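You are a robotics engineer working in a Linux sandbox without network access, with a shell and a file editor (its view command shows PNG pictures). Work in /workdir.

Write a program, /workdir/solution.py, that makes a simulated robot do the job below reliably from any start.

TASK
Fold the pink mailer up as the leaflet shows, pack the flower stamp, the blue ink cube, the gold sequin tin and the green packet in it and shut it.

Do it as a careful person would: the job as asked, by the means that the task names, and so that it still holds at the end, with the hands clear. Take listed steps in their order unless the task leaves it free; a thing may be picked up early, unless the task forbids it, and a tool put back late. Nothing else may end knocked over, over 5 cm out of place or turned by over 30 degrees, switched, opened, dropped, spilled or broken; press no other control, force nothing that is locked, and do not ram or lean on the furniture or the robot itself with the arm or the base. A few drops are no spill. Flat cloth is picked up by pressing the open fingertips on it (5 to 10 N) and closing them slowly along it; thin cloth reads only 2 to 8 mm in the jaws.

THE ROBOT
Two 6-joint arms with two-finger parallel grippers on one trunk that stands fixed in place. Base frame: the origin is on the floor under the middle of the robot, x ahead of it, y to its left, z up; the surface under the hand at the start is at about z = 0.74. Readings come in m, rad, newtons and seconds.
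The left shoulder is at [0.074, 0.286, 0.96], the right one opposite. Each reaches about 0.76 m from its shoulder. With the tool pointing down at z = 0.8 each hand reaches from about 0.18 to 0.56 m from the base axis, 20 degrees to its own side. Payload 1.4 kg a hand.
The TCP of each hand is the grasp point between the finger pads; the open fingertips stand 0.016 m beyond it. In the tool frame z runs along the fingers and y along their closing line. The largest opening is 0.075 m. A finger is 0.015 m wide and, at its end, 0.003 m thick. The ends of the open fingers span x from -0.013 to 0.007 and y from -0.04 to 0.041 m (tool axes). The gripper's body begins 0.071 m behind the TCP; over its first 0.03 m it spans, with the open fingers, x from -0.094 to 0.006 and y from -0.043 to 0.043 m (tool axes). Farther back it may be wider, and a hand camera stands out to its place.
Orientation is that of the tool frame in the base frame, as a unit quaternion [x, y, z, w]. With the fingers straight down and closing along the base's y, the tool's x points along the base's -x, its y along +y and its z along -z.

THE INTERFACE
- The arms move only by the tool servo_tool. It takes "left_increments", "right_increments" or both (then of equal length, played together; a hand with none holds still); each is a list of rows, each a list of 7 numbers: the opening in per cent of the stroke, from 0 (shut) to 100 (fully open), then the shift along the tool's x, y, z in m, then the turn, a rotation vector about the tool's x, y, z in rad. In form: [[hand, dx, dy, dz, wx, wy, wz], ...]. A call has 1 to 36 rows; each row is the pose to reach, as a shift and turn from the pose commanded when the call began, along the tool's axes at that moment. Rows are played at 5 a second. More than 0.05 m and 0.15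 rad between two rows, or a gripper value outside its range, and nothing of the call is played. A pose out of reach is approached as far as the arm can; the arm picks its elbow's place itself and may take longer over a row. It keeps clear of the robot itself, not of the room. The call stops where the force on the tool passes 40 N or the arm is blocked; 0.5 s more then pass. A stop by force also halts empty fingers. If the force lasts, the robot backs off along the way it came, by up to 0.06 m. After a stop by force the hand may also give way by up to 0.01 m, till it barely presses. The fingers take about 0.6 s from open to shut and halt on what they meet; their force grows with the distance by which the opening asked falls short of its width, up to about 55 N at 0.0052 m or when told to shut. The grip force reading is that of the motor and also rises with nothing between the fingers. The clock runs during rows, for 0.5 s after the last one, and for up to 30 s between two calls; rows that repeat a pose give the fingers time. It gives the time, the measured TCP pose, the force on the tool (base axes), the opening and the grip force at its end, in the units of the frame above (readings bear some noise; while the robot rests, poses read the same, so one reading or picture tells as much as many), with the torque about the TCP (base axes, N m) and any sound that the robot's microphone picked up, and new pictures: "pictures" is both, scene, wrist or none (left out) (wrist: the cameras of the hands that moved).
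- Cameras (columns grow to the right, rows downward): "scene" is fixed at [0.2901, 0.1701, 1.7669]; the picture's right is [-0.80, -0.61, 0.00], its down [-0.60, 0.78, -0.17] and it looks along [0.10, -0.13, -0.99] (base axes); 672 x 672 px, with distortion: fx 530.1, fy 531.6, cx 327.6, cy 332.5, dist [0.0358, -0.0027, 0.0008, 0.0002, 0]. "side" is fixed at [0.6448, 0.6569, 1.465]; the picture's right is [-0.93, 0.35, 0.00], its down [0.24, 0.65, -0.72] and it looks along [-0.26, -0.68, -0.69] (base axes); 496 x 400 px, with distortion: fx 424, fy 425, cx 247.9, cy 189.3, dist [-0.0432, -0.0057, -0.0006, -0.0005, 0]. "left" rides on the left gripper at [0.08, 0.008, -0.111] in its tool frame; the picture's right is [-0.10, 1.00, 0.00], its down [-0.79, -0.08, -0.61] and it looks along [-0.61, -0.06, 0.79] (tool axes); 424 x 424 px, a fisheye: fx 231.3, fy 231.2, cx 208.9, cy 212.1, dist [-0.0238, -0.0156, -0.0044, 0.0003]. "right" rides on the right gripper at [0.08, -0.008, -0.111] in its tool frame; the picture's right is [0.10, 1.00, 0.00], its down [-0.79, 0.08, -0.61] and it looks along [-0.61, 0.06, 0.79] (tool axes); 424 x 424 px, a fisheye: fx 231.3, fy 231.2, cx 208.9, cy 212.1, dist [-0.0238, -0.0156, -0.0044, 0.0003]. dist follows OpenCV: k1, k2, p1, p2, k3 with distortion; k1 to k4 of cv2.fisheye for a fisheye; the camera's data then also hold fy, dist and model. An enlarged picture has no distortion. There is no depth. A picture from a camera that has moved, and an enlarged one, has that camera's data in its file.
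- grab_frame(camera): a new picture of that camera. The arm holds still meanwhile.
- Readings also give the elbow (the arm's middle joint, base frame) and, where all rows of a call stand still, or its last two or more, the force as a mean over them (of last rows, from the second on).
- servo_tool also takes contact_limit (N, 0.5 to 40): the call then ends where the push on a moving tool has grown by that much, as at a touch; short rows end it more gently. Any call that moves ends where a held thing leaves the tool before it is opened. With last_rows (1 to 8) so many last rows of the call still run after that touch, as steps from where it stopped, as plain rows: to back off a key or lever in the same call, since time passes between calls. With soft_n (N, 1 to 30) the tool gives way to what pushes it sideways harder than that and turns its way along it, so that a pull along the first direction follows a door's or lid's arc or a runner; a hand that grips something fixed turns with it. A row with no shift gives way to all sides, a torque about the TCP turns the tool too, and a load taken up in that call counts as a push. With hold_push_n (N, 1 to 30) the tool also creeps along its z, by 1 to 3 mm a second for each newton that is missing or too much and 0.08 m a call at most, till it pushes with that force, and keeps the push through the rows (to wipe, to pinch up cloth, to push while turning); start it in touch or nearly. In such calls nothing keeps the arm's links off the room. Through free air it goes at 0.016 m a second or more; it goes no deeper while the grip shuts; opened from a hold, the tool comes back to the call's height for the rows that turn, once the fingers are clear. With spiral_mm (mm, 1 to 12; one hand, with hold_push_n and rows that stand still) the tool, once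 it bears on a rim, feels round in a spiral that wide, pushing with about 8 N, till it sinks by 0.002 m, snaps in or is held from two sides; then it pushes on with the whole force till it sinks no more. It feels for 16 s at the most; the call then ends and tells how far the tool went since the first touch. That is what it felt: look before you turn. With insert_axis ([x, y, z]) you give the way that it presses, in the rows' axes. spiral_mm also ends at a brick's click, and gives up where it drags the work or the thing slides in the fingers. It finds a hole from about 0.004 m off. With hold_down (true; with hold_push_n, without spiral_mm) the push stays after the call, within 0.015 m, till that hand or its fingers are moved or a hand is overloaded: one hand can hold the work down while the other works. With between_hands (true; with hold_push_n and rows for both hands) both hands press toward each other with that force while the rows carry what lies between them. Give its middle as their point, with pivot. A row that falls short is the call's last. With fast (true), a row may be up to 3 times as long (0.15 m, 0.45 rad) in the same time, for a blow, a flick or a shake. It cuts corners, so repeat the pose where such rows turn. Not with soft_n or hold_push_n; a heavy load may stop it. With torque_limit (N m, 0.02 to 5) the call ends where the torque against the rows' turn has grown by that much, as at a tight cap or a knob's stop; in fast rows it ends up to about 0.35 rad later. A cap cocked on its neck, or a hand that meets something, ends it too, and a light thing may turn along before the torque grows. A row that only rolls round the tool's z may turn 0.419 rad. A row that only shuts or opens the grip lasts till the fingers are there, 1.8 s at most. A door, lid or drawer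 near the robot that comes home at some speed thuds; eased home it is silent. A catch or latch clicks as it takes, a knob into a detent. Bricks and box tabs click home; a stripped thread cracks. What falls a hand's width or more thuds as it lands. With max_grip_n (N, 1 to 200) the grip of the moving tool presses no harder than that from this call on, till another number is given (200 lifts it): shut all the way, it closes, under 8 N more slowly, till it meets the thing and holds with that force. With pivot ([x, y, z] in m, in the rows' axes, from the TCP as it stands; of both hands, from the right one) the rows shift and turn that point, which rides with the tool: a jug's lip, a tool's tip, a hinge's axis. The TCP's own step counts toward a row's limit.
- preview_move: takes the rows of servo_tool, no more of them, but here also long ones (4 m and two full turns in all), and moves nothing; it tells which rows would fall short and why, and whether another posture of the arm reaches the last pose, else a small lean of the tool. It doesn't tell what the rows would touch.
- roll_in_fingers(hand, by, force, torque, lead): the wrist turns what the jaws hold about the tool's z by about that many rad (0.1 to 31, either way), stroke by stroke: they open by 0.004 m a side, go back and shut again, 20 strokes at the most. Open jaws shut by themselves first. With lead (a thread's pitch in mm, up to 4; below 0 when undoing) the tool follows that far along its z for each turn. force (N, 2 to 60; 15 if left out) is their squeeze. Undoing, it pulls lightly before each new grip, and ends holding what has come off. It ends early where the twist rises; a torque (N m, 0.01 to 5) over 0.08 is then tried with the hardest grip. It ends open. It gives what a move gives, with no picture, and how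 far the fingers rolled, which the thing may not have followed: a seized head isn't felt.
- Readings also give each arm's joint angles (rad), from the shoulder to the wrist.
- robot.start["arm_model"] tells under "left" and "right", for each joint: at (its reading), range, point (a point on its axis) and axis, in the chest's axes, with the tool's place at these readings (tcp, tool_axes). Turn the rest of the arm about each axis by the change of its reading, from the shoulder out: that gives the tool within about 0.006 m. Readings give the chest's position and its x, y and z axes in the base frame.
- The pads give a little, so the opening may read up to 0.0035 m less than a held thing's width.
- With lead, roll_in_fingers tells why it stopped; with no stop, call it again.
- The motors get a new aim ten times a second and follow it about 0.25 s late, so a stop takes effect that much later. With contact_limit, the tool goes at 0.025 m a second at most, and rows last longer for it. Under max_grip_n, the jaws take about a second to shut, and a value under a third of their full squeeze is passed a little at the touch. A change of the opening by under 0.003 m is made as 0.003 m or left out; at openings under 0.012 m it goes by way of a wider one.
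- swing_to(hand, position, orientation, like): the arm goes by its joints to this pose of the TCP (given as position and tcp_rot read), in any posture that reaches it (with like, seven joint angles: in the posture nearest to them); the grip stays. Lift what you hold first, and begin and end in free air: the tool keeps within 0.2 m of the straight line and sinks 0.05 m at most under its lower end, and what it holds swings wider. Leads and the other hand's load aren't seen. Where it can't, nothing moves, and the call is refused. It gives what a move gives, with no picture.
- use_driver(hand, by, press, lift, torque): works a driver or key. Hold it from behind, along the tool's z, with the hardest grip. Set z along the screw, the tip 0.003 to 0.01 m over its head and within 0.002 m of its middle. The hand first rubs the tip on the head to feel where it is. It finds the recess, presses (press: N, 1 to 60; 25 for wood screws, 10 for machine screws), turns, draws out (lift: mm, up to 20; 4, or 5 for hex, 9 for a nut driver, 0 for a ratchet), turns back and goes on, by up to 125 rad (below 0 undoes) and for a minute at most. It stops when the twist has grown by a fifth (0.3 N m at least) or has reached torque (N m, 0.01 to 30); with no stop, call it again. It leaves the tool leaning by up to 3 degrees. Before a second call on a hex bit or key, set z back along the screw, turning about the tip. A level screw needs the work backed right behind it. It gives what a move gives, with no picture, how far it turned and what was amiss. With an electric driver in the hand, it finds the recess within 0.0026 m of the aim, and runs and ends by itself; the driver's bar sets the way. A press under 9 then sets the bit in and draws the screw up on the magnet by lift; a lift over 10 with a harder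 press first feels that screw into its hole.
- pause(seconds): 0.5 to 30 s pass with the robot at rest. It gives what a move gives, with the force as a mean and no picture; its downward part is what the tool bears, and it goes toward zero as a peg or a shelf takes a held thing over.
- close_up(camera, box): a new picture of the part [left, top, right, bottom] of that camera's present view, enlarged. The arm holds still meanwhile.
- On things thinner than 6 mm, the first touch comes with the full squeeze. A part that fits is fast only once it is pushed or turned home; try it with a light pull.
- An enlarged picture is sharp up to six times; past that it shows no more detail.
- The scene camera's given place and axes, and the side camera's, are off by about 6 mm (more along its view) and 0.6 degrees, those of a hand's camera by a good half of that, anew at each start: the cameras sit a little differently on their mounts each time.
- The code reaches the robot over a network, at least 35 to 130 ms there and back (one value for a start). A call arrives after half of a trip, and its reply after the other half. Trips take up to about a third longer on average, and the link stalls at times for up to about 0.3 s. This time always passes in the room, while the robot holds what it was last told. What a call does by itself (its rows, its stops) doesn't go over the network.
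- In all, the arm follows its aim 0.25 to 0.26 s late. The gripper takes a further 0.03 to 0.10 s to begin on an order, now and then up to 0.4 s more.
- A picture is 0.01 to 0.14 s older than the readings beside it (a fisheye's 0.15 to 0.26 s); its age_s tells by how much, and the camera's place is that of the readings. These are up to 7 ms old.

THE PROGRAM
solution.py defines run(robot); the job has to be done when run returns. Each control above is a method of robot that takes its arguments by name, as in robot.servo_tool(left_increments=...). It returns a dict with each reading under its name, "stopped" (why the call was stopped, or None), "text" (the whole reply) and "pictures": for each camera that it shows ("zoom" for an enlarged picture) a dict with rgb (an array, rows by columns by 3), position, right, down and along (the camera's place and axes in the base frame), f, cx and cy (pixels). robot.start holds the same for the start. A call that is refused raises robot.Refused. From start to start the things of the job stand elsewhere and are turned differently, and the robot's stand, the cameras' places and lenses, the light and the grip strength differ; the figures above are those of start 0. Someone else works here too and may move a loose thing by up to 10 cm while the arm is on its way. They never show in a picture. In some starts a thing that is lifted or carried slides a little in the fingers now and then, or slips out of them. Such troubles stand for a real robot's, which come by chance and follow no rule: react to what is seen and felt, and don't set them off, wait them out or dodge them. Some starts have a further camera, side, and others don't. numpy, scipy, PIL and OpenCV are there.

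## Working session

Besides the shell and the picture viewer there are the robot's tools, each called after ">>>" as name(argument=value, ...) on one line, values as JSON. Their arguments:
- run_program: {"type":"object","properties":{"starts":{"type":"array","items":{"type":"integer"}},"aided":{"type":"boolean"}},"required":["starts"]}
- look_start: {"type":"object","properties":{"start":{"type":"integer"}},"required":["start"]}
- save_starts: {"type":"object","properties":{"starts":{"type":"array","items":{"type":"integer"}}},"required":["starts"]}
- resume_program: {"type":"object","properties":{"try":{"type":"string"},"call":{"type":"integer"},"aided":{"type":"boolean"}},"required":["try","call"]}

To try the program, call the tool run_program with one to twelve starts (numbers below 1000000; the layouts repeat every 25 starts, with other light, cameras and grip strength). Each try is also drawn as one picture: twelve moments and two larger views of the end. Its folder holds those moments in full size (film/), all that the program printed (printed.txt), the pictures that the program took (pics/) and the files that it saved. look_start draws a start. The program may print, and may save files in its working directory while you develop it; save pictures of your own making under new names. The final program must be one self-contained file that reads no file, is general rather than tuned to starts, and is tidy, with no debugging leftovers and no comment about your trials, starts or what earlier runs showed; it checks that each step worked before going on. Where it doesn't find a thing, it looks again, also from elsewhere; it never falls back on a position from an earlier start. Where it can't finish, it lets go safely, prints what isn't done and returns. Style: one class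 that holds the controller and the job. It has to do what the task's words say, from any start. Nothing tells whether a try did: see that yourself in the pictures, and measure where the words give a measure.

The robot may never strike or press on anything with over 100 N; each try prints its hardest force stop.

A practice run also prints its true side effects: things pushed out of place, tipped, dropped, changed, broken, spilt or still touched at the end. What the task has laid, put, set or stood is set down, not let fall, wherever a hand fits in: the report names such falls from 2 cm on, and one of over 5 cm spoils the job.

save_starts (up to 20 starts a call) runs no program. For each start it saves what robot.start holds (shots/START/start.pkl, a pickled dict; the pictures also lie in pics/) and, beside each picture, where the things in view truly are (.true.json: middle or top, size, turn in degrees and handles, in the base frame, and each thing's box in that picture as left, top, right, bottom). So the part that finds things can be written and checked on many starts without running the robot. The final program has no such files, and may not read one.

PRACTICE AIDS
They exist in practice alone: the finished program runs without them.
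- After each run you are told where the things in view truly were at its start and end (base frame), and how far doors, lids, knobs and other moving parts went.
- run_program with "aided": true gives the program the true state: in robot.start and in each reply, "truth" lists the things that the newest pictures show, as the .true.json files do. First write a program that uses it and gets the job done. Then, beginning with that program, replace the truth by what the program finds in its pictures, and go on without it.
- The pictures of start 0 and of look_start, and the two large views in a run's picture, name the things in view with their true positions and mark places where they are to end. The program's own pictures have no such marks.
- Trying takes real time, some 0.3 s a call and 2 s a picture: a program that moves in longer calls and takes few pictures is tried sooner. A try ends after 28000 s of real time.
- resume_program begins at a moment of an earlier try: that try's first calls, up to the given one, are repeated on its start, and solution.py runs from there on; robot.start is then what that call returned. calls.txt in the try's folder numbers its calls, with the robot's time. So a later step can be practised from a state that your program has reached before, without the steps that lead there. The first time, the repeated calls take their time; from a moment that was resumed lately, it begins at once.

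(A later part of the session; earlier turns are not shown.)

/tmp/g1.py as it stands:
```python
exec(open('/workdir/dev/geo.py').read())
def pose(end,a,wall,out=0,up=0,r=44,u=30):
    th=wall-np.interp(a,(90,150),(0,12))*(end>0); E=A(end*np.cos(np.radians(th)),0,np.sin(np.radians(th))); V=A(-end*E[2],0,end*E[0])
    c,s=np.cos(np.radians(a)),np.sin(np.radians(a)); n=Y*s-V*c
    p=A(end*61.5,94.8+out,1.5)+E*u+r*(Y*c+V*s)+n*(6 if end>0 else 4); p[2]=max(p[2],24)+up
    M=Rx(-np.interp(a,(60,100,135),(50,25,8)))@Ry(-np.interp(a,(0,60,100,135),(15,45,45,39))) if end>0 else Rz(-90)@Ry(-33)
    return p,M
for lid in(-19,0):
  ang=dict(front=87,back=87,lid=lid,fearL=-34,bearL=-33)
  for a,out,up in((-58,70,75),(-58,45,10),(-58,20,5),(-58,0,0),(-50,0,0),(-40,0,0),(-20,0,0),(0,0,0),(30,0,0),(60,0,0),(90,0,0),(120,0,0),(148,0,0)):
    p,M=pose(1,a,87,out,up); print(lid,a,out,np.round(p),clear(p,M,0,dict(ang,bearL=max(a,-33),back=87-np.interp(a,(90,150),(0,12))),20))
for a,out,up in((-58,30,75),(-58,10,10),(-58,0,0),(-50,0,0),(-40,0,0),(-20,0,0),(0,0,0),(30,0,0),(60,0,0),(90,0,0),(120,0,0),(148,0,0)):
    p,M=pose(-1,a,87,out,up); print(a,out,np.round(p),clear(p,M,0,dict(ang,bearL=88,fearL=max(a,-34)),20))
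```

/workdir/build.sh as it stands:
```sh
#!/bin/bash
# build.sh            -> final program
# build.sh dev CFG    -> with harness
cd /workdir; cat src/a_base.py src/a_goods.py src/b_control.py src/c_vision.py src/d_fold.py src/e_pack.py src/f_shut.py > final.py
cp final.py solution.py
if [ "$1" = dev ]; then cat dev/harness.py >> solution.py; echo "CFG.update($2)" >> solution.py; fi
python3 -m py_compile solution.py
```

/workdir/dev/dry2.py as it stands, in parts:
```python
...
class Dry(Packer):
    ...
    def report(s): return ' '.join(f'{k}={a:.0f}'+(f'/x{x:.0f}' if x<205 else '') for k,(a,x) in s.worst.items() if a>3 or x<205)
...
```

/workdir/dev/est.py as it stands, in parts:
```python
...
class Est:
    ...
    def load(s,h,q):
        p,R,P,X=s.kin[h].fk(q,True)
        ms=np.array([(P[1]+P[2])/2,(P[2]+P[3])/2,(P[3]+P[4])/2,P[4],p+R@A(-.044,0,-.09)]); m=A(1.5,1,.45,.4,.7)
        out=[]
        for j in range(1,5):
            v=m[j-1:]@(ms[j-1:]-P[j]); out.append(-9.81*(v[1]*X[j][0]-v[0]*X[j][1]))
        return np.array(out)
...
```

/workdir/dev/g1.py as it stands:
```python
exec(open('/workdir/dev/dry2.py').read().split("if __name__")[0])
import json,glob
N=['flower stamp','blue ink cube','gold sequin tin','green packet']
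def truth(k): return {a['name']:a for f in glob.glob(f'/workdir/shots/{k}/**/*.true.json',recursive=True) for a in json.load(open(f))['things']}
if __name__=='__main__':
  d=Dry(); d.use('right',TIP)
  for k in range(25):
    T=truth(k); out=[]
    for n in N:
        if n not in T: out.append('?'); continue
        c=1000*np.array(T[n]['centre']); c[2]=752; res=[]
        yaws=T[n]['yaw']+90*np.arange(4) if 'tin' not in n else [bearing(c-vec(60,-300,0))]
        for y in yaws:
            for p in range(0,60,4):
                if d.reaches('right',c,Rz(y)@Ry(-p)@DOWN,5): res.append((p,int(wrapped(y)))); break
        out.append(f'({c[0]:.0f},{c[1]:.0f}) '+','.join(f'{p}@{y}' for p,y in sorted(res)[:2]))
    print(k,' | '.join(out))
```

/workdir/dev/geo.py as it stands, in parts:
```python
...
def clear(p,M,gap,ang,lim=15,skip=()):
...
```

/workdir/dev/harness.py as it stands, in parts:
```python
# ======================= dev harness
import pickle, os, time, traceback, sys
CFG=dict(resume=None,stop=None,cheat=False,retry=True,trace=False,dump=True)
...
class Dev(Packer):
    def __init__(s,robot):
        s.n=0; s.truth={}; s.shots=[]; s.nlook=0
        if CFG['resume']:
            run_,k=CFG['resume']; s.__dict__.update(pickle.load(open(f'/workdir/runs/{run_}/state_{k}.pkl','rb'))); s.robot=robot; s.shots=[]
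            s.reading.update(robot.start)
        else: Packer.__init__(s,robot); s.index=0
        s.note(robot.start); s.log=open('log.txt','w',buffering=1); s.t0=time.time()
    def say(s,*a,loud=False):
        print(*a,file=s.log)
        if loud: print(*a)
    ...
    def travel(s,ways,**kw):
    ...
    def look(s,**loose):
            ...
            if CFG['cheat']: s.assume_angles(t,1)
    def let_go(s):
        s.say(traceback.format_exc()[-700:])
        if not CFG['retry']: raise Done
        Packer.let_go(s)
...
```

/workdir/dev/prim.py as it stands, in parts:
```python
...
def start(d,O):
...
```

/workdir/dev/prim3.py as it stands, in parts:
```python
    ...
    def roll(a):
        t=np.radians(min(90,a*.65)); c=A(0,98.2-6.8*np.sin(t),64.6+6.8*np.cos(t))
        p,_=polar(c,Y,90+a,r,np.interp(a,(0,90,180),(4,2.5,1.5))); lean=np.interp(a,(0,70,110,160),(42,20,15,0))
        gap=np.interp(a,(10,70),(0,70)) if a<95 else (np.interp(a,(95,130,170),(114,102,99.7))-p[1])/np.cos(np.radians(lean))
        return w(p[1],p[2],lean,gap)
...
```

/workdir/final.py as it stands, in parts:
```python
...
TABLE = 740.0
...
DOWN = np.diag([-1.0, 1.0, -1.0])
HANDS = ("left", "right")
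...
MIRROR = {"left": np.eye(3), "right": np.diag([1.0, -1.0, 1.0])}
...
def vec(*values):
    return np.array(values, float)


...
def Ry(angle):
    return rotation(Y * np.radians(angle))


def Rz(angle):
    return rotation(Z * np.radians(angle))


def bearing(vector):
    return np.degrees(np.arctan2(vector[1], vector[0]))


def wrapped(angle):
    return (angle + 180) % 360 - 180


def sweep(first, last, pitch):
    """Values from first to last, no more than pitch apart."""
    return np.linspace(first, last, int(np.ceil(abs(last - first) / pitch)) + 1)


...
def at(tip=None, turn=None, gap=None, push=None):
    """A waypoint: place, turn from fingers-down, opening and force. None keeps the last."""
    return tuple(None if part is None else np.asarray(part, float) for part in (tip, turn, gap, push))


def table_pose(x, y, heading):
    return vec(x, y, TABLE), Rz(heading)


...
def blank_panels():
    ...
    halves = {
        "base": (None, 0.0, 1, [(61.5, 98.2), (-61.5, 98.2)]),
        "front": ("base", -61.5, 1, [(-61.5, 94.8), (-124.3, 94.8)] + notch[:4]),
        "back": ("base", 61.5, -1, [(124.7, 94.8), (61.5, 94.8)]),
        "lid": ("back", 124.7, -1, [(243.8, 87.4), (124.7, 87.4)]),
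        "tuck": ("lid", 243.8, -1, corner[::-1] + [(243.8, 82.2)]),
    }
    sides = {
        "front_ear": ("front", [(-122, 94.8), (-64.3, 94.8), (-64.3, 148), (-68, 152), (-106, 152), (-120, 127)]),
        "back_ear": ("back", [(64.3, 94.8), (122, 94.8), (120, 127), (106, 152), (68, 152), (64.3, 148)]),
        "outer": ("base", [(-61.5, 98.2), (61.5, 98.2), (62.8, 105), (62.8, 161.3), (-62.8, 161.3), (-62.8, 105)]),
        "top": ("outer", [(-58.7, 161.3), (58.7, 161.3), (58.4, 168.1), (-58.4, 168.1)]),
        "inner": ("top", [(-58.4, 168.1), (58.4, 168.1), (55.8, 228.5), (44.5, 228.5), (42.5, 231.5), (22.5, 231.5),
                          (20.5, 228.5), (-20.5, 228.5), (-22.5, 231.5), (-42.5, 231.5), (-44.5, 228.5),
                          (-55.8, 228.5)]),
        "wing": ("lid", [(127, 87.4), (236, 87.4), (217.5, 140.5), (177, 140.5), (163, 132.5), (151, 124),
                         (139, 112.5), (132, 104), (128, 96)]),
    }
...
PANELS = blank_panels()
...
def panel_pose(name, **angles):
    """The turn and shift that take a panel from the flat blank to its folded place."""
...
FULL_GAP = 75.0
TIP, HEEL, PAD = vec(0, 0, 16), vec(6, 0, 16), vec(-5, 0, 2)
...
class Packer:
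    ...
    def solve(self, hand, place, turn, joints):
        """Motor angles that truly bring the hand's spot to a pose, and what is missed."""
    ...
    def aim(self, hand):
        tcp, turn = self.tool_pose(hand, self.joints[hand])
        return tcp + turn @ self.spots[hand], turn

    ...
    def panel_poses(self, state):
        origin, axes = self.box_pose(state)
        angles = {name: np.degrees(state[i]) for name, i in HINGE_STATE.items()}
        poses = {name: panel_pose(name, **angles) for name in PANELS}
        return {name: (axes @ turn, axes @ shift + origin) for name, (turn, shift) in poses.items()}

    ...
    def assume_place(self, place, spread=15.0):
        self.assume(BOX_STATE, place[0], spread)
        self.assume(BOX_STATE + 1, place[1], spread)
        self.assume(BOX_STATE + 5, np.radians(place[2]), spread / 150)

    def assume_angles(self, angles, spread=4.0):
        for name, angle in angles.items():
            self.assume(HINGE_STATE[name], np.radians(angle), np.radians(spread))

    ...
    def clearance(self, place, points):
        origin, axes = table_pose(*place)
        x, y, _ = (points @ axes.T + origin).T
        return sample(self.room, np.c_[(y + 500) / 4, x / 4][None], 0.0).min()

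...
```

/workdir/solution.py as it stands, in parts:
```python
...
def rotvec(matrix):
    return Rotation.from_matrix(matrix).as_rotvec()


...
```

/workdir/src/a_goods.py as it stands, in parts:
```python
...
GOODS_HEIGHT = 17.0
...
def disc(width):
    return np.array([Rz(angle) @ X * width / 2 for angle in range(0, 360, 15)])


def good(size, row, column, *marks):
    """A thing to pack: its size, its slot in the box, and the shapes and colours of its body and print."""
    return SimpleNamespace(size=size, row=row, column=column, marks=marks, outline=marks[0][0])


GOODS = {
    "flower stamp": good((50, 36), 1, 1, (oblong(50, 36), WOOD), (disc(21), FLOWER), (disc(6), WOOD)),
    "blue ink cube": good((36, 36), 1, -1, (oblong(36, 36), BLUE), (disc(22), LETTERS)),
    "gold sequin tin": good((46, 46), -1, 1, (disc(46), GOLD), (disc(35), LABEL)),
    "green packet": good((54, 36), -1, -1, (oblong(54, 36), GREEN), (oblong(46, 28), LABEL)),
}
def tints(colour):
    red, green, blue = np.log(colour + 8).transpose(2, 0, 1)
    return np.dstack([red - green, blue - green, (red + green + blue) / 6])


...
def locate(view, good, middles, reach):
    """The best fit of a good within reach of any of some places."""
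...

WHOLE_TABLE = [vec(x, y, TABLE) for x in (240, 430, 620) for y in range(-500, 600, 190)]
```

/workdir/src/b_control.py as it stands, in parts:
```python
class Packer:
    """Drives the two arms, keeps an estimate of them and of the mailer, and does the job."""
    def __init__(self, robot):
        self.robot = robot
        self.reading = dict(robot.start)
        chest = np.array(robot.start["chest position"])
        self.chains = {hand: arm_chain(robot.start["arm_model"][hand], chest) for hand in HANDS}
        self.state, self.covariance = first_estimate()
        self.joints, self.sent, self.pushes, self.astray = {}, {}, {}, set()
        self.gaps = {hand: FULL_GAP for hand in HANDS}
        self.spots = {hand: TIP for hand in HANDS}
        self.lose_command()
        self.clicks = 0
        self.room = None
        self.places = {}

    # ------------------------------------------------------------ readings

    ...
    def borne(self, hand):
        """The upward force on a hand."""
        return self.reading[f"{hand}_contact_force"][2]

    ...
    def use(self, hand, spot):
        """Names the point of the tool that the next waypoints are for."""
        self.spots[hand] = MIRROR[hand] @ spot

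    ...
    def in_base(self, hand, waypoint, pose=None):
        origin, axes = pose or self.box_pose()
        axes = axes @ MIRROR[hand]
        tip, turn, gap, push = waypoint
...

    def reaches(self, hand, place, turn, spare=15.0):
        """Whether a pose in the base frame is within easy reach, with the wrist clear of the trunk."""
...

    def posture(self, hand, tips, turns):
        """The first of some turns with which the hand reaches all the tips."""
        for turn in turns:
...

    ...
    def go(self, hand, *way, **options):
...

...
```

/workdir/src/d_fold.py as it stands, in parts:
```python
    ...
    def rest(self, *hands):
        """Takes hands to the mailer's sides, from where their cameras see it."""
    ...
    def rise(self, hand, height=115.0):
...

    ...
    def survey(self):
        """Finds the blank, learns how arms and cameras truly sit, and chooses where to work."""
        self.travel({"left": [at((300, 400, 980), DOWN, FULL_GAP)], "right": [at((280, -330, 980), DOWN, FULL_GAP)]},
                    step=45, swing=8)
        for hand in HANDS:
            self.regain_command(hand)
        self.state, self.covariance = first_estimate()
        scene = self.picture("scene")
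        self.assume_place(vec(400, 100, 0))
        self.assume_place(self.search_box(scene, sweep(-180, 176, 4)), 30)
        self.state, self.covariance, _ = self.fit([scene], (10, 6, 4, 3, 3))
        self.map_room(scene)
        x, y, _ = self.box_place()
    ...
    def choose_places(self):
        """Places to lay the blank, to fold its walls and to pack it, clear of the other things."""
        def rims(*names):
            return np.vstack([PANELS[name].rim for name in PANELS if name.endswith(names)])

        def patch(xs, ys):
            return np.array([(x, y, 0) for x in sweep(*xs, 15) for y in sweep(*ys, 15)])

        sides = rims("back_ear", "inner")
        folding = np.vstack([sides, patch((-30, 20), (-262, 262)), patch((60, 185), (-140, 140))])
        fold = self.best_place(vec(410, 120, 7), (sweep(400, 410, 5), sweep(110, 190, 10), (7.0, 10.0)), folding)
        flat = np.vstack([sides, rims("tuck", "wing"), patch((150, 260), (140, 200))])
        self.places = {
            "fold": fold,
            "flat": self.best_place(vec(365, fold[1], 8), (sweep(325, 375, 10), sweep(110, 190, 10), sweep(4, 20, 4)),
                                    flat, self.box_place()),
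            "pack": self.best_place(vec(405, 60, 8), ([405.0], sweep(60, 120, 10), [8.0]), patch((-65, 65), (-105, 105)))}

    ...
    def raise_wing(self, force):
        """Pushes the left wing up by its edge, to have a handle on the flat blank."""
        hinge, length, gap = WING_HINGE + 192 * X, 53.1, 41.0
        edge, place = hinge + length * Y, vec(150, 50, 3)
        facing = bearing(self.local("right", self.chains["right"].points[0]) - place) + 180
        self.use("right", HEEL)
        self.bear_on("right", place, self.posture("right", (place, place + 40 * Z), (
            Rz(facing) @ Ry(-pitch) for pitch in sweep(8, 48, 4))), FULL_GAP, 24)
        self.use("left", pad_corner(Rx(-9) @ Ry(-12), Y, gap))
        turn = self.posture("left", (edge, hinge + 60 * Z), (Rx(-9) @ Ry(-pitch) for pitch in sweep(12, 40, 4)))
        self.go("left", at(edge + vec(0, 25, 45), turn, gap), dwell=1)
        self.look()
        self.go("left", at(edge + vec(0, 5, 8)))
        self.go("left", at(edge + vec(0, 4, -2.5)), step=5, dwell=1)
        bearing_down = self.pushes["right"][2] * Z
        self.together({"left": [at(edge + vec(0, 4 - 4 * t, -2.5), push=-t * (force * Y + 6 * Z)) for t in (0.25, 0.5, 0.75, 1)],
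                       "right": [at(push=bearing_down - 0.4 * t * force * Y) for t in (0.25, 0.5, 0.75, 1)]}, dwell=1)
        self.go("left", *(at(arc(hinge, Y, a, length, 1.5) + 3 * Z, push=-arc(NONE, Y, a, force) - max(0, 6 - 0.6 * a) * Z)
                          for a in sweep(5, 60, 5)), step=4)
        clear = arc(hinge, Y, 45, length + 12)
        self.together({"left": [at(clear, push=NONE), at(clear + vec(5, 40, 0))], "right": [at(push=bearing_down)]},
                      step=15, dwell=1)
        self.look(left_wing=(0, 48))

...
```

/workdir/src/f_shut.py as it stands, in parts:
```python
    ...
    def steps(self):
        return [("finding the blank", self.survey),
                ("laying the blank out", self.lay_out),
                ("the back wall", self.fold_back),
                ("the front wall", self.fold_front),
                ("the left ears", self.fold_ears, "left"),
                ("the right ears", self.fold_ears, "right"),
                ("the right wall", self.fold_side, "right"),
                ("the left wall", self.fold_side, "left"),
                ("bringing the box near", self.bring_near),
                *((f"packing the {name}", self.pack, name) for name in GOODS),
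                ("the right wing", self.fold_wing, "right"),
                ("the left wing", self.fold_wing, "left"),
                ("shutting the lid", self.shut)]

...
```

```bash
cd /workdir; python3 - <<'EOF'
s=open('src/a_goods.py').read()
s=s.replace('''WHOLE_TABLE = [vec(x, y, TABLE) for x in (240, 430, 620) for y in range(-500, 600, 190)]

''','''def hand_clearance(tip, turn, gap, points):
    """How far some points stay from the blocks that make up fingers, gripper and camera."""
    blocks = [((-20, 6), gap / 2 + 6, (0, 29)), ((-60, 6), gap / 2 + 12, (29, 42)), ((-92, 6), gap / 2 + 16, (42, 87)),
              ((-94, 35), 43, (87, 235)), ((0, 107), 25, (118, 140))]
    local = (points - tip) @ turn * (1, 1, -1)
    return min(np.maximum(vec(xs[0], -y, zs[0]) - local, local - vec(xs[1], y, zs[1])).max(1).min()
               for xs, y, zs in blocks)


WHOLE_TABLE = [vec(x, y, TABLE) for x in (240, 430, 620) for y in range(-500, 600, 190)]
ASIDE = {"left": at((300, 400, 980), DOWN, FULL_GAP), "right": at((280, -330, 980), DOWN, FULL_GAP)}
AHEAD = {"left": at((460, 400, 940), Ry(-15) @ DOWN, FULL_GAP), "right": at((470, -350, 940), Ry(-15) @ DOWN, FULL_GAP)}

''')
s=s.replace("return SimpleNamespace(size=size, row=row, column=column, marks=marks, outline=marks[0][0])",
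 "return SimpleNamespace(size=size, row=row, column=column, marks=marks, round=len(marks[0][0]) > 4)")
open('src/a_goods.py','w').write(s)
s=open('src/b_control.py').read()
s=s.replace("        self.places = {}\n","        self.places = {}\n        self.goods = {}\n")
open('src/b_control.py','w').write(s)
s=open('src/d_fold.py').read()
s=s.replace('''        self.travel({"left": [at((300, 400, 980), DOWN, FULL_GAP)], "right": [at((280, -330, 980), DOWN, FULL_GAP)]},
                    step=45, swing=8)
''','''        self.travel({hand: [ASIDE[hand]] for hand in HANDS}, step=45, swing=8)
''')
open('src/d_fold.py','w').write(s)
s=open('src/f_shut.py').read()
s=s.replace('''                ("laying the blank out", self.lay_out),''','''                ("fetching far goods", self.fetch_far_goods),
                ("laying the blank out", self.lay_out),''')
open('src/f_shut.py','w').write(s)
s=open('dev/harness.py').read()
s=s.replace("s.reading.update(robot.start)\n","s.reading.update(robot.start); s.__dict__.setdefault('goods',{}); s.index=CFG.get('index',s.index)\n")
s=s.replace("    def let_go(s):",'''    def see(s,name,view,middles):
        t0=time.time(); r=Packer.see(s,name,view,middles); t=s.truth.get(name)
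        if r:
            g=s.goods[name]; d='' if not t else f"d={g.place[:2]-1000*np.array(t['centre'][:2])} dyaw={(g.yaw-t['yaw']+45)%90-45:.0f} foot={t['foot_top_z'][0]} tilt={t['tilt']} age={s.n-t['n']}"
            s.say(f'   see {name} #{s.n} {view["camera"]} {g.share:.2f} {g.place} {g.yaw}',d,f'{time.time()-t0:.1f}s')
        else: s.say(f'   see {name} #{s.n} {view["camera"]} none ({len(middles)})',t and (t['centre'],t['tilt'],s.n-t['n']))
        return r
    def let_go(s):''')
s=s.replace("import pickle, os","import pickle, os")
open('dev/harness.py','w').write(s)
EOF
cat > src/e_pack.py <<'EOF'

    # -------------------------------------------------------------- packing

    def goods_view(self, camera):
        picture = self.picture(camera)
        return dict(self.view(picture), tints=tints(picture["colour"]))

    def see(self, name, view, middles):
        """Notes where a good lies, if a view shows it near one of some places."""
        sight = np.inf if view["camera"] == "scene" else 330
        middles = [middle for middle in middles if np.linalg.norm((middle - view["place"])[:2]) < sight]
        found = locate(view, GOODS[name], middles, 100) if middles else None
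        if found is None or found.share < 0.62:
            return False
        self.goods[name] = found
        return True

    def find(self, *names):
        """Looks for goods, and from elsewhere for those that stay hidden."""
        for poses in (None, ASIDE, AHEAD):
            if poses:
                self.rest(*HANDS)
                self.travel({hand: [poses[hand]] for hand in HANDS}, step=45, swing=8, dwell=1)
            for camera in ("scene", "right", "left"):
                view = self.goods_view(camera)
                names = [name for name in names
                         if not (name in self.goods and self.see(name, view, [self.goods[name].place])
                                 or self.see(name, view, WHOLE_TABLE))]
                if not names:
                    return
        raise RuntimeError(f"the {' and the '.join(names)} cannot be seen")

    def is_packed(self, name):
        x, y, _ = self.local("left", self.goods[name].place)
        return abs(x) < 56 and abs(y) < 86

    def box_points(self):
        return np.vstack([PANELS[name].rim @ turn.T + shift for name, (turn, shift) in self.panel_poses(self.state).items()])

    def choose_grip(self, name, box_points, hands=HANDS):
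        """The best way to take a good: within reach, clear of box and other goods, and leaning as its slot asks."""
        good, seen, grips = GOODS[name], self.goods[name], []
        others = [other.place + GOODS_HEIGHT * Z + disc(max(GOODS[its].size)) for its, other in self.goods.items() if its != name]
        points = np.vstack([box_points, *others])
        points = points[np.linalg.norm((points - seen.place)[:, :2], axis=1) < 260]
        for hand, yaw in itertools.product(hands, seen.yaw + np.arange(0, 360, 10)):
            off_course = abs(wrapped(yaw - bearing(seen.place - self.chains[hand].points[0])))
            quarters = round((yaw - seen.yaw) / 90)
            askew = 0 if good.round else abs(yaw - seen.yaw - 90 * quarters)
            if askew > 20 or off_course > 100 or (MIRROR[hand] @ seen.place)[1] < -130:
                continue
            length, width = np.roll(good.size, quarters)
            gap = min(FULL_GAP, width + 22 + askew / 2)
            for pitch in sweep(0, 48, 4):
                tip, turn = seen.place + Z * (2.5 + 6 * np.sin(np.radians(pitch))), Rz(yaw) @ Ry(-pitch) @ DOWN
                room = hand_clearance(tip, turn, gap, points) if len(points) else np.inf
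                cost = abs(pitch - good.pitch) + 1.5 * askew + 0.25 * off_course + 4 * max(0, 8 - room)
                grips.append(SimpleNamespace(hand=hand, tip=tip, turn=turn, gap=gap, pitch=pitch, length=length,
                                             width=width, room=room, cost=cost))
        for hand in hands:
            self.use(hand, TIP)
        return next((grip for grip in sorted(grips, key=lambda grip: grip.cost)
                     if self.reaches(grip.hand, grip.tip, grip.turn, 3)), None)

    def pick(self, name):
        """Hovers over a good till the hand's camera shows it where it was expected, and lifts it."""
        hovered = None
        for _ in range(6):
            grip = self.choose_grip(name, self.box_points())
            if grip is None:
                raise RuntimeError(f"the {name} is out of reach")
            hand = grip.hand
            if hovered and hovered.hand == hand and np.linalg.norm(hovered.tip - grip.tip) < 20:
                break
            if hovered and hovered.hand != hand:
                self.rest(hovered.hand)
            self.travel({hand: [at(grip.tip + 60 * Z, grip.turn, grip.gap)]}, step=40, swing=8, dwell=2, grip=200)
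            hovered = grip
            if not self.see(name, self.goods_view(hand), [self.goods[name].place]):
                hovered = None
                self.rest(hand)
                self.find(name)
        else:
            raise RuntimeError(f"the {name} is not where it is expected")
        self.travel({hand: [at(grip.tip + 30 * Z, grip.turn, grip.gap), at(grip.tip + 12 * Z), at(grip.tip)]}, step=15, dwell=1)
        self.travel({hand: [at(gap=0)]}, dwell=5, grip=15)
        self.check_hold(grip)
        self.travel({hand: [at(grip.tip + 30 * Z)]}, step=15)
        self.check_hold(grip)
        return grip

    def check_hold(self, grip):
        if not grip.width - 8 < self.gap(grip.hand) < grip.width + 8:
            raise RuntimeError(f"the {grip.hand} hand does not hold the good")

    def set_down(self, grip, tip):
        """Lowers a held good till it bears, lets go of it and lifts the hand."""
        hand = grip.hand
        for height in (12, 5, 0, -3):
            self.travel({hand: [at(tip + height * Z)]}, step=8, dwell=1)
            if self.borne(hand) > 12:
                break
        self.travel({hand: [at(gap=max(self.gap(hand), grip.width) + 9)]}, dwell=3, grip=200)
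        self.rise(hand, 100)

    def carry(self, name, deliver):
        """Picks a good up and has it delivered; after trouble it is set down where it was taken."""
        grip = self.pick(name)
        try:
            deliver(name, grip)
        except RuntimeError:
            if grip.width - 8 < self.gap(grip.hand) < grip.width + 3:
                self.rise(grip.hand, 100)
                self.travel({grip.hand: [at(grip.tip + 90 * Z, grip.turn)]})
                self.set_down(grip, grip.tip)
            raise

    def park(self, name, grip):
        """Sets a held good down on a free spot on its hand's side."""
        wanted, options = {"left": ((340, 540), (sweep(320, 440, 20), sweep(520, 600, 20))),
                           "right": ((460, -280), (sweep(360, 560, 20), sweep(-400, -200, 20)))}[grip.hand]
        others = [other.place[:2] for its, other in self.goods.items() if its != name]
        free = [(x, y) for x, y in itertools.product(*options) if np.linalg.norm(vec(x, y) - others, axis=1).min() > 90]
        x, y = min(free, key=lambda spot: np.linalg.norm(np.subtract(spot, wanted))
                   + 12 * max(0.0, 15 - self.clearance((*spot, 0), disc(100))))
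        tip = vec(x, y, grip.tip[2] - self.goods[name].place[2] + TABLE)
        turn = Rz(bearing(tip - self.chains[grip.hand].points[0])) @ Ry(-min(grip.pitch, 40)) @ DOWN
        self.travel({grip.hand: [at(vec(440, (grip.tip[1] + y) / 2, tip[2] + 45)), at(tip + 30 * Z, turn)]})
        self.check_hold(grip)
        self.set_down(grip, tip)
        self.goods[name].place = vec(x, y, TABLE)

    def fetch_far_goods(self):
        """Moves goods aside that the raised lid would later shield from the hands."""
        origin, axes = table_pose(*self.places["pack"])
        poses = {name: panel_pose(name, back=90, lid=-15) for name in ("lid", "tuck", "left_wing", "right_wing")}
        lid = np.vstack([(PANELS[name].rim @ turn.T + shift) @ axes.T + origin for name, (turn, shift) in poses.items()])
        self.find(*GOODS)
        for name in sorted(GOODS, key=lambda name: self.goods[name].place[0]):
            side = "left" if self.goods[name].place[1] > origin[1] + 100 else "right"
            grip = self.choose_grip(name, lid, [side])
            if grip is None or grip.room < 4:
                self.carry(name, self.park)
                self.rest(*HANDS)
                self.find(name)

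    def put_in(self, name, grip):
        """Takes a held good over the side wall and sets it down in its slot."""
        hand, good = grip.hand, GOODS[name]
        beside = vec(-25, max(200, self.local(hand, grip.tip)[1]), 45)
        self.go(hand, at(beside * (1, 0, 1) + Y * min(beside[1], 230), Ry(-good.pitch)), dwell=1)
        self.check_hold(grip)
        self.look()
        slot = MIRROR[hand] @ vec(3 + good.row * (51 - grip.length / 2), 34 * good.column, 3 + grip.tip[2] - self.goods[name].place[2])
        over = slot + vec(-10 * good.row, 0, 88)
        turn = self.posture(hand, (slot, over), (Rz(-yaw) @ Ry(-good.pitch - more) for more in (0, 5, 10) for yaw in (0, 8)))
        self.go(hand, at((-25, 170, over[2]), turn), at(over * (0, 1, 1) - 25 * X), at(over))
        self.check_hold(grip)
        self.go(hand, at(over - 62 * Z), step=15)
        self.set_down(grip, self.in_base(hand, at(slot))[0])
        self.goods[name].place = self.in_base(hand, at(slot * (1, 1, 0)))[0]
        self.go(hand, at((-25, 100, 115)))

    def pack(self, name):
        self.find(name)
        if not self.is_packed(name):
            self.carry(name, self.put_in)
            self.rest(*HANDS)
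            self.find(name)
        if not self.is_packed(name):
            raise RuntimeError(f"the {name} is not in the box")
EOF
python3 - <<'EOF'
s=open('/workdir/src/a_goods.py').read()
s=s.replace("row=row, column=column, marks=marks, round=len(marks[0][0]) > 4)","row=row, column=column, pitch=40 if row > 0 else 15,\n                           marks=marks, round=len(marks[0][0]) > 4)")
open('/workdir/src/a_goods.py','w').write(s)
EOF
./build.sh; cat > dev/g7.py <<'EOF'
exec(open('/workdir/dev/g1.py').read().split("if __name__=='__main__':\n  d=")[0])
import time
for k in range(25):
    T=truth(k); d=Dry(); out=[]; t0=time.time()
    d.goods={n:SimpleNamespace(place=vec(*(1000*np.array(T[n]['centre'][:2])),749),yaw=T[n]['yaw']) for n in N}
    origin,axes=table_pose(405,float(sys.argv[1]),8)
    poses = {name: panel_pose(name, back=90, lid=-15) for name in ("lid", "tuck", "left_wing", "right_wing")}
    lid = np.vstack([(PANELS[name].rim @ turn.T + shift) @ axes.T + origin for name, (turn, shift) in poses.items()])
    f=lambda g:'None' if g is None else f'{g.hand[0]} p{g.pitch:.0f} y{bearing(-g.turn[:,0]):.0f} w{g.width} r{min(g.room,99):.0f} c{g.cost:.0f}'
    for n in N:
        g=d.choose_grip(n,lid,['right']); out.append(f(g))
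        if g is None or g.room<4: out[-1]+=' => '+f(d.choose_grip(n,np.zeros((0,3))))
    print(k,' | '.join(out),f'{time.time()-t0:.1f}')
EOF
python3 dev/g7.py 60
```

```text
0 r p40 y41 w36 r18 c11 | r p40 y27 w36 r11 c5 | r p16 y-5 w46 r10 c7 | r p16 y39 w36 r13 c2 0.1
1 r p40 y-22 w50 r8 c4 | r p40 y-36 w36 r10 c9 | r p16 y2 w46 r26 c2 | r p16 y-24 w54 r31 c11 0.1
2 r p40 y35 w50 r29 c6 | r p40 y21 w36 r23 c1 | r p16 y19 w46 r27 c1 | r p16 y33 w54 r26 c4 0.1
3 r p40 y-4 w50 r28 c7 | r p40 y-18 w36 r23 c9 | r p16 y10 w46 r24 c2 | r p16 y-6 w54 r39 c5 0.1
4 r p40 y88 w36 r14 c14 | r p40 y-16 w36 r23 c10 | r p16 y22 w46 r19 c2 | r p16 y-4 w54 r39 c6 0.1
5 r p40 y8 w36 r20 c3 | r p40 y-6 w36 r11 c3 | r p16 y52 w46 r12 c10 | r p16 y6 w36 r3 c25 => r p16 y6 w36 r13 c5 0.1
6 r p40 y54 w36 r15 c11 | r p40 y40 w36 r8 c10 | r p16 y-2 w46 r12 c2 | r p16 y-38 w54 r39 c8 0.1
7 r p40 y6 w36 r18 c7 | r p40 y-8 w36 r11 c1 | r p16 y-30 w46 r8 c8 | r p16 y4 w36 r13 c2 0.1
8 r p40 y-15 w50 r8 c5 | r p40 y-29 w36 r8 c10 | r p16 y19 w46 r18 c2 | r p16 y-17 w54 r30 c11 0.1
9 r p40 y40 w50 r29 c10 | r p40 y26 w36 r23 c5 | r p16 y14 w46 r23 c2 | r p16 y38 w54 r38 c7 0.1
10 r p40 y5 w36 r20 c2 | r p40 y-9 w36 r11 c3 | r p16 y49 w46 r12 c10 | r p16 y13 w36 r10 c18 0.1
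11 None => l p44 y-11 w36 r14 c7 | r p40 y55 w36 r9 c23 | r p28 y23 w46 r8 c14 | r p20 y-13 w36 r14 c12 0.7
12 r p40 y-5 w50 r29 c2 | r p40 y-19 w36 r23 c5 | r p16 y-1 w46 r26 c1 | r p16 y-7 w54 r38 c2 0.1
13 r p40 y4 w50 r8 c1 | r p40 y-10 w36 r9 c5 | r p16 y18 w46 r30 c2 | r p12 y2 w54 r26 c8 0.1
14 r p40 y-8 w50 r9 c3 | r p40 y-22 w36 r10 c7 | r p16 y6 w46 r31 c2 | r p16 y-10 w54 r30 c7 0.1
15 r p40 y17 w50 r8 c3 | r p40 y3 w36 r8 c1 | r p16 y1 w46 r32 c2 | r p16 y15 w54 r30 c4 0.1
16 r p40 y-19 w36 r18 c9 | r p40 y57 w36 r16 c8 | r p36 y65 w46 r16 c30 | r p48 y49 w54 r-19 c174 => l p32 y-21 w36 r12 c18 0.7
17 r p40 y1 w50 r9 c0 | r p40 y-13 w36 r8 c4 | r p16 y5 w46 r32 c2 | r p16 y-1 w54 r30 c2 0.1
18 r p40 y40 w36 r8 c5 | r p40 y26 w36 r8 c3 | r p16 y-16 w46 r11 c6 | r p20 y38 w36 r14 c15 0.1
19 r p40 y43 w36 r15 c5 | r p40 y29 w36 r10 c4 | r p16 y-13 w46 r11 c5 | r p16 y41 w36 r14 c12 0.1
20 r p40 y40 w36 r19 c11 | r p40 y26 w36 r11 c5 | r p16 y4 w46 r9 c5 | r p16 y38 w36 r13 c2 0.1
21 r p40 y-101 w50 r8 c22 | r p40 y65 w36 r23 c15 | r p16 y33 w46 r11 c4 | r p16 y77 w54 r38 c12 0.1
22 r p40 y-6 w36 r18 c2 | r p40 y-20 w36 r11 c4 | r p16 y38 w46 r11 c9 | r p16 y-8 w36 r13 c7 0.1
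23 r p40 y14 w50 r9 c1 | r p40 y-0 w36 r8 c2 | r p16 y8 w46 r32 c2 | r p16 y12 w54 r30 c1 0.1
24 r p40 y43 w50 r28 c11 | r p40 y29 w36 r23 c6 | r p16 y7 w46 r18 c2 | r p16 y41 w54 r38 c8 0.1
```

```bash
cd /workdir; sed -i 's/grip.room < 4:/grip.room < 0:/' src/e_pack.py; ./build.sh dev "resume=('089_start21',9),index=10,retry=False,trace=[14,15,16]"; ls runs/089_start21 | head -30
```

```text
calls.txt
film
film.png
log.txt
look_12.pkl
look_13.pkl
look_14.pkl
look_15.pkl
look_16.pkl
pics
printed.txt
solution.py
state_6.pkl
state_7.pkl
state_8.pkl
state_9.pkl
```

>>> resume_program(try="089_start21", call=252, aided=true)

```text
start 21: the program ran to its end; ended at 411 s after 1 calls; force stops 0; side effects: none; picture: runs/090_start21/film.png
truly, at the start (base frame, m): pink mailer middle [0.281, 0.224, 0.741], turned -58.0 degrees; flower stamp middle [0.259, -0.343, 0.757], turned -11.0 degrees; pink mailer inside top [0.284, 0.226, 0.743], turned -58.0 degrees; blue ink cube middle [0.28, -0.273, 0.757], turned -25.0 degrees; gold sequin tin middle [0.302, -0.202, 0.757], turned -17.0 degrees; green packet middle [0.323, -0.132, 0.757], turned -13.0 degrees; pink mailer right front ear middle [0.269, 0.071, 0.741], turned to -0.0 degrees (shut 90.0, open 0.0); pink mailer right outer wall middle [0.351, 0.114, 0.741], turned to 0.0 degrees (shut 90.0, open 0.0); pink mailer right wall top middle [0.37, 0.085, 0.741], turned to 0.0 degrees (shut 90.0, open 0.0); swap goods board middle [0.291, -0.238, 0.744], turned -17.0 degrees; pink mailer right inner wall middle [0.388, 0.056, 0.741], turned to 0.0 degrees (shut 90.0, open 0.0); pink mailer front wall middle [0.203, 0.174, 0.741], turned to 0.0 degrees (shut 90.0, open 0.0); pink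 mailer right back ear middle [0.424, 0.17, 0.741], turned to 0.0 degrees (shut 90.0, open 0.0); pink mailer back wall middle [0.36, 0.274, 0.741], turned to -0.0 degrees (shut 90.0, open 0.0); pink mailer left front ear middle [0.138, 0.278, 0.741], turned to -0.0 degrees (shut 90.0, open 0.0); pink mailer left outer wall middle [0.211, 0.334, 0.741], turned to 0.0 degrees (shut 90.0, open 0.0)
truly, at the end (base frame, m): pink mailer middle [0.411, 0.066, 0.741], turned -82.0 degrees; flower stamp middle [0.259, -0.343, 0.757], turned -11.0 degrees; pink mailer inside top [0.415, 0.067, 0.743], turned -82.0 degrees; blue ink cube middle [0.28, -0.273, 0.757], turned -25.0 degrees; gold sequin tin middle [0.302, -0.202, 0.757], turned -17.0 degrees; green packet middle [0.323, -0.132, 0.757], turned -13.0 degrees; pink mailer left lid wing middle [0.482, 0.188, 0.86], turned to 1.1 degrees (shut 90.0, open 0.0); pink mailer left wall top middle [0.397, 0.161, 0.804], turned to 92.9 degrees (shut 90.0, open 0.0); pink mailer right wall top middle [0.425, -0.028, 0.804], turned to 90.7 degrees (shut 90.0, open 0.0); pink mailer right lid wing middle [0.515, -0.03, 0.859], turned to -1.4 degrees (shut 90.0, open 0.0); pink mailer left outer wall middle [0.397, 0.164, 0.773], turned to 89.6 degrees (shut 90.0, open 0.0); pink mailer left inner wall middle [0.398, 0.157, 0.773], turned to 86.5 degrees (shut 90.0, open 0.0); pink mailer left back ear middle [0.431, 0.165, 0.772], turned to 89.5 degrees (shut 90.0, open 0.0); pink mailer right outer wall middle [0.425, -0.031, 0.773], turned to 89.6 degrees (shut 90.0, open 0.0); pink mailer left front ear middle [0.364, 0.156, 0.772], turned to 89.5 degrees (shut 90.0, open 0.0); pink mailer right front ear middle [0.391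, -0.033, 0.772], turned to 89.5 degrees (shut 90.0, open 0.0)
truly, parts that move: pink mailer right front ear turns from 90 (shut) to 0 (open) degrees: -0 at the start, -0 to 90.4 on the way, 89.5 at the end; pink mailer right outer wall turns from 90 (shut) to 0 (open) degrees: 0 at the start, 0 to 90.4 on the way, 89.6 at the end; pink mailer right wall top turns from 90 (shut) to 0 (open) degrees: 0 at the start, -0.2 to 99.3 on the way, 90.7 at the end; pink mailer right inner wall turns from 90 (shut) to 0 (open) degrees: 0 at the start, 0 to 110.7 on the way, 88.7 at the end; pink mailer front wall turns from 90 (shut) to 0 (open) degrees: 0 at the start, 0 to 90.9 on the way, 90.2 at the end; pink mailer right back ear turns from 90 (shut) to 0 (open) degrees: 0 at the start, 0 to 91.1 on the way, 89.5 at the end; pink mailer back wall turns from 90 (shut) to 0 (open) degrees: -0 at the start, -0 to 92.2 on the way, 89.2 at the end; pink mailer left front ear turns from 90 (shut) to 0 (open) degrees: -0 at the start, -0 to 91.1 on the way, 89.5 at the end
== 10 packing the flower stamp @252 t=411.2 real=0
Trouble with packing the flower stamp: a place is out of the right hand's reach.
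```

```bash
cd /workdir; sed -i 's/off_course > 100/off_course > 75/; s/cost = abs(pitch - good.pitch) +/cost = 0.7 * abs(pitch - good.pitch) +/' src/e_pack.py; ./build.sh; cat > dev/g8.py <<'EOF'
exec(open('/workdir/dev/g1.py').read().split("if __name__=='__main__':\n  d=")[0])
class D2(Dry):
    def goods_view(s,c): return {}
    def see(s,*a): return True
    def check_hold(s,g): pass
    def clearance(s,*a): return 50
    def gap(s,h): return 30
    def find(s,*n): pass
for k in range(25):
    T=truth(k); d=D2(); 
    d.goods={n:SimpleNamespace(place=vec(*(1000*np.array(T[n]['centre'][:2])),749),yaw=T[n]['yaw']) for n in N}
    d.places=dict(pack=vec(405,float(sys.argv[1]),8)); d.assume_place(vec(330,150,-20))
    d.rest(*HANDS); d.joints={h:d.solve(h,*d.aim(h),vec(0,.7,1.6,.9,1.57,0))[0] for h in HANDS}; d.worst.clear()
    try:
        d.fetch_far_goods(); d.assume_place(d.places['pack']); d.assume_angles(dict(front=90,back=90,lid=-20,**{f'{h}_{p}':90 for h in HANDS for p in('outer','top','inner','front_ear','back_ear')})); d.rest(*HANDS)
        for n in N: d.pack(n)
        if k==0:
            for P in(ASIDE,AHEAD): d.rest(*HANDS); d.travel({h:[P[h]] for h in HANDS})
        print(k,d.report())
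    except RuntimeError as e: print(k,'ERR',e,d.report())
EOF
python3 dev/g8.py 60;python3 dev/g8.py 120 | head -8; python3 -c "
import pickle;print(pickle.load(open('/workdir/shots/0/start.pkl','rb'))['arm_model']['right']['range'])"
```

```text
0 
1 
2 
3 
4 
5 
6 
7 
8 
9 
10 
11 
12 
13 
14 
15 
16 
17 
18 
19 
20 
21 
22 
23 
24 
0 ERR the right hand does not reach the mailer 
1 ERR the right hand does not reach the mailer 
2 ERR the right hand does not reach the mailer 
3 ERR the right hand does not reach the mailer 
4 ERR the right hand does not reach the mailer 
5 ERR the right hand does not reach the mailer 
6 ERR the right hand does not reach the mailer 
7 ERR the right hand does not reach the mailer 
[[-2.58309, 3.01942], [-1.53589, 2.05949], [0.0, 0.0], [0.03491, 3.05433], [-1.53589, 1.53589], [0.03491, 3.10669], [-2.05949, 2.05949]]
```

```bash
cd /workdir; sed -i 's/for more in (0, 5, 10) for yaw in (0, 8))/for more in (0, 5, 10) for yaw in (0, 8, 16))/' src/e_pack.py; sed -i 's/sweep(60, 120, 10), \[8.0\]/sweep(60, 90, 10), [8.0]/' src/d_fold.py; ./build.sh; python3 dev/g8.py 90 | head -5; python3 dev/g8.py 100 | head -3; ./build.sh dev "resume=('089_start21',9),index=10,retry=False,trace=[14,15,16]"
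```

```text
0 
1 
2 
3 
4 
0 
1 
2 
```

>>> resume_program(try="089_start21", call=252, aided=true)

```text
start 21: the program ran to its end; ended at 418 s after 4 calls; force stops 0; side effects: none; picture: runs/091_start21/film.png
truly, at the start (base frame, m): pink mailer middle [0.281, 0.224, 0.741], turned -58.0 degrees; flower stamp middle [0.259, -0.343, 0.757], turned -11.0 degrees; pink mailer inside top [0.284, 0.226, 0.743], turned -58.0 degrees; blue ink cube middle [0.28, -0.273, 0.757], turned -25.0 degrees; gold sequin tin middle [0.302, -0.202, 0.757], turned -17.0 degrees; green packet middle [0.323, -0.132, 0.757], turned -13.0 degrees; pink mailer right front ear middle [0.269, 0.071, 0.741], turned to -0.0 degrees (shut 90.0, open 0.0); pink mailer right outer wall middle [0.351, 0.114, 0.741], turned to 0.0 degrees (shut 90.0, open 0.0); pink mailer right wall top middle [0.37, 0.085, 0.741], turned to 0.0 degrees (shut 90.0, open 0.0); swap goods board middle [0.291, -0.238, 0.744], turned -17.0 degrees; pink mailer right inner wall middle [0.388, 0.056, 0.741], turned to 0.0 degrees (shut 90.0, open 0.0); pink mailer front wall middle [0.203, 0.174, 0.741], turned to 0.0 degrees (shut 90.0, open 0.0); pink mailer right back ear middle [0.424, 0.17, 0.741], turned to 0.0 degrees (shut 90.0, open 0.0); pink mailer back wall middle [0.36, 0.274, 0.741], turned to -0.0 degrees (shut 90.0, open 0.0); pink mailer left front ear middle [0.138, 0.278, 0.741], turned to -0.0 degrees (shut 90.0, open 0.0); pink mailer left outer wall middle [0.211, 0.334, 0.741], turned to 0.0 degrees (shut 90.0, open 0.0)
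truly, at the end (base frame, m): pink mailer middle [0.411, 0.066, 0.741], turned -82.0 degrees; flower stamp middle [0.259, -0.343, 0.757], turned -11.0 degrees; pink mailer inside top [0.415, 0.067, 0.743], turned -82.0 degrees; blue ink cube middle [0.28, -0.273, 0.757], turned -25.0 degrees; gold sequin tin middle [0.302, -0.202, 0.757], turned -17.0 degrees; green packet middle [0.323, -0.132, 0.757], turned -13.0 degrees; swap goods board middle [0.291, -0.238, 0.744], turned -17.0 degrees; pink mailer left lid wing middle [0.482, 0.188, 0.86], turned to 1.1 degrees (shut 90.0, open 0.0); pink mailer left wall top middle [0.397, 0.161, 0.804], turned to 92.9 degrees (shut 90.0, open 0.0); pink mailer left outer wall middle [0.397, 0.164, 0.773], turned to 89.6 degrees (shut 90.0, open 0.0); pink mailer left inner wall middle [0.398, 0.157, 0.773], turned to 86.5 degrees (shut 90.0, open 0.0); pink mailer lid middle [0.498, 0.079, 0.859], turned to -24.2 degrees (shut 90.0, open 0.0); pink mailer back wall middle [0.472, 0.075, 0.773], turned to 89.2 degrees (shut 90.0, open 0.0); pink mailer front wall middle [0.35, 0.057, 0.773], turned to 90.2 degrees (shut 90.0, open 0.0); pink mailer tuck flap middle [0.535, 0.084, 0.938], turned to -0.6 degrees (shut 90.0, open 0.0); pink mailer right wall top middle [0.425, -0.028, 0.804], turned to 90.7 degrees (shut 90.0, open 0.0)
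truly, parts that move: pink mailer right front ear turns from 90 (shut) to 0 (open) degrees: -0 at the start, -0 to -0 on the way, -0 at the end; pink mailer right outer wall turns from 90 (shut) to 0 (open) degrees: 0 at the start, 0 to 89.6 on the way, 89.6 at the end; pink mailer right wall top turns from 90 (shut) to 0 (open) degrees: 0 at the start, 0 to 90.7 on the way, 90.7 at the end; pink mailer right inner wall turns from 90 (shut) to 0 (open) degrees: 0 at the start, 0 to 88.7 on the way, 88.7 at the end; pink mailer front wall turns from 90 (shut) to 0 (open) degrees: 0 at the start, 0 to 90.2 on the way, 90.2 at the end; pink mailer right back ear turns from 90 (shut) to 0 (open) degrees: 0 at the start, 0 to 0 on the way, 0 at the end; pink mailer back wall turns from 90 (shut) to 0 (open) degrees: -0 at the start, -0 to 89.2 on the way, 89.2 at the end; pink mailer left front ear turns from 90 (shut) to 0 (open) degrees: -0 at the start, -0 to -0 on the way, -0 at the end
== 10 packing the flower stamp @252 t=411.2 real=0
Trouble with packing the flower stamp: a pose was out of reach.
```

```bash
cd /workdir; cat runs/091_start21/log.txt | cut -c1-220; tail -5 runs/091_start21/calls.txt | cut -c1-600
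```

```text
== 10 packing the flower stamp @252 t=411.2 real=0
   see flower stamp #253 scene 0.79 [ 250. -343.  749.] 170 d=[-9.  0.] dyaw=1 foot=0.749 tilt=0 age=0 1.2s
#254 t=416.3 pick r tip=[-209.1 -380.6   73.3] err=[ 0.5 -0.   0.6] rot=0.1 F=[ 0.1  0.9 -0.9] gap=58.9 q=[-13 -10 148  27  89  -2]
   see flower stamp #255 right 0.66 [ 248. -344.  749.] 170 d=[-11.  -1.] dyaw=1 foot=0.749 tilt=0 age=0 0.3s
#256 t=418.4 pick r tip=[-211.2 -381.3   22.1] err=[0. 0. 0.] rot=0.0 F=[0.6 0.1 0.5] gap=58.9 q=[-13   1 155   9  89  -2]
^^^^^^^^^^^^^^^^^^^^^^^^^^^^^^^^^^^^^^^^^^^^^^^^^^^^^^^^^^^^^^^^^^^^^^^^^^^^^^^^^^^^^^^^^^^^^^^^^^
  File "solution.py", line 1709, in travel
    try: Packer.travel(s,ways,**kw)
         ~~~~~~~~~~~~~^^^^^^^^^^^^^
  File "solution.py", line 639, in travel
    self.play({hand: poses + poses[-1:] * dwell for hand, (poses, _) in plans.items()},
    ~~~~~~~~~^^^^^^^^^^^^^^^^^^^^^^^^^^^^^^^^^^^^^^^^^^^^^^^^^^^^^^^^^^^^^^^^^^^^^^^^^^
              {} if grip is None else {"max_grip_n": grip})
              ^^^^^^^^^^^^^^^^^^^^^^^^^^^^^^^^^^^^^^^^^^^^^
  File "solution.py", line 630, in play
    raise RuntimeError(reply["stopped"] or "a pose was out of reach")
RuntimeError: a pose was out of reach

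252 411.2 s grab_frame
253 411.2 s grab_frame
254 416.3 s servo_tool
255 416.3 s grab_frame
256 418.4 s servo_tool
```

```bash
cd /workdir; ./build.sh dev "resume=('089_start21',9),index=10,retry=False"; cat >> solution.py <<'EOF'
def run(robot):
    s=Dev(robot); h='right'; s.use(h,TIP); o,A=s.sent[h]; shown=0
    for y in(-340,-230,-130):
      for x in(230,250,270,300):
        out=[]
        for yaw in(-60,-10,30,75):
            r=''
            for p in(0,8,16,24,32,40):
                turn=Rz(yaw)@Ry(-p)@DOWN; rows=[]
                for z in(815,752):
                    tcp=vec(x,y,z)-16*turn[:,2]; rows.append(np.r_[100,(tcp-o)@A/1000,rotvec(A.T@turn)].tolist())
                R=robot.preview_move(right_increments=rows); t=R['text']
                bad='short' in t and 'none' not in t.lower()[:80]
                if shown<2 or (shown<4 and p==40): print(x,y,yaw,p,{k:v for k,v in R.items() if k not in('pictures','truth')}); shown+=1
                r+=('x' if len(t)>120 else '.')+('r' if s.reaches(h,vec(x,y,752),turn,3) else '-')+' '
            out.append(r)
        print(x,y,'|'.join(out))
EOF
```

```text
(no output)
```

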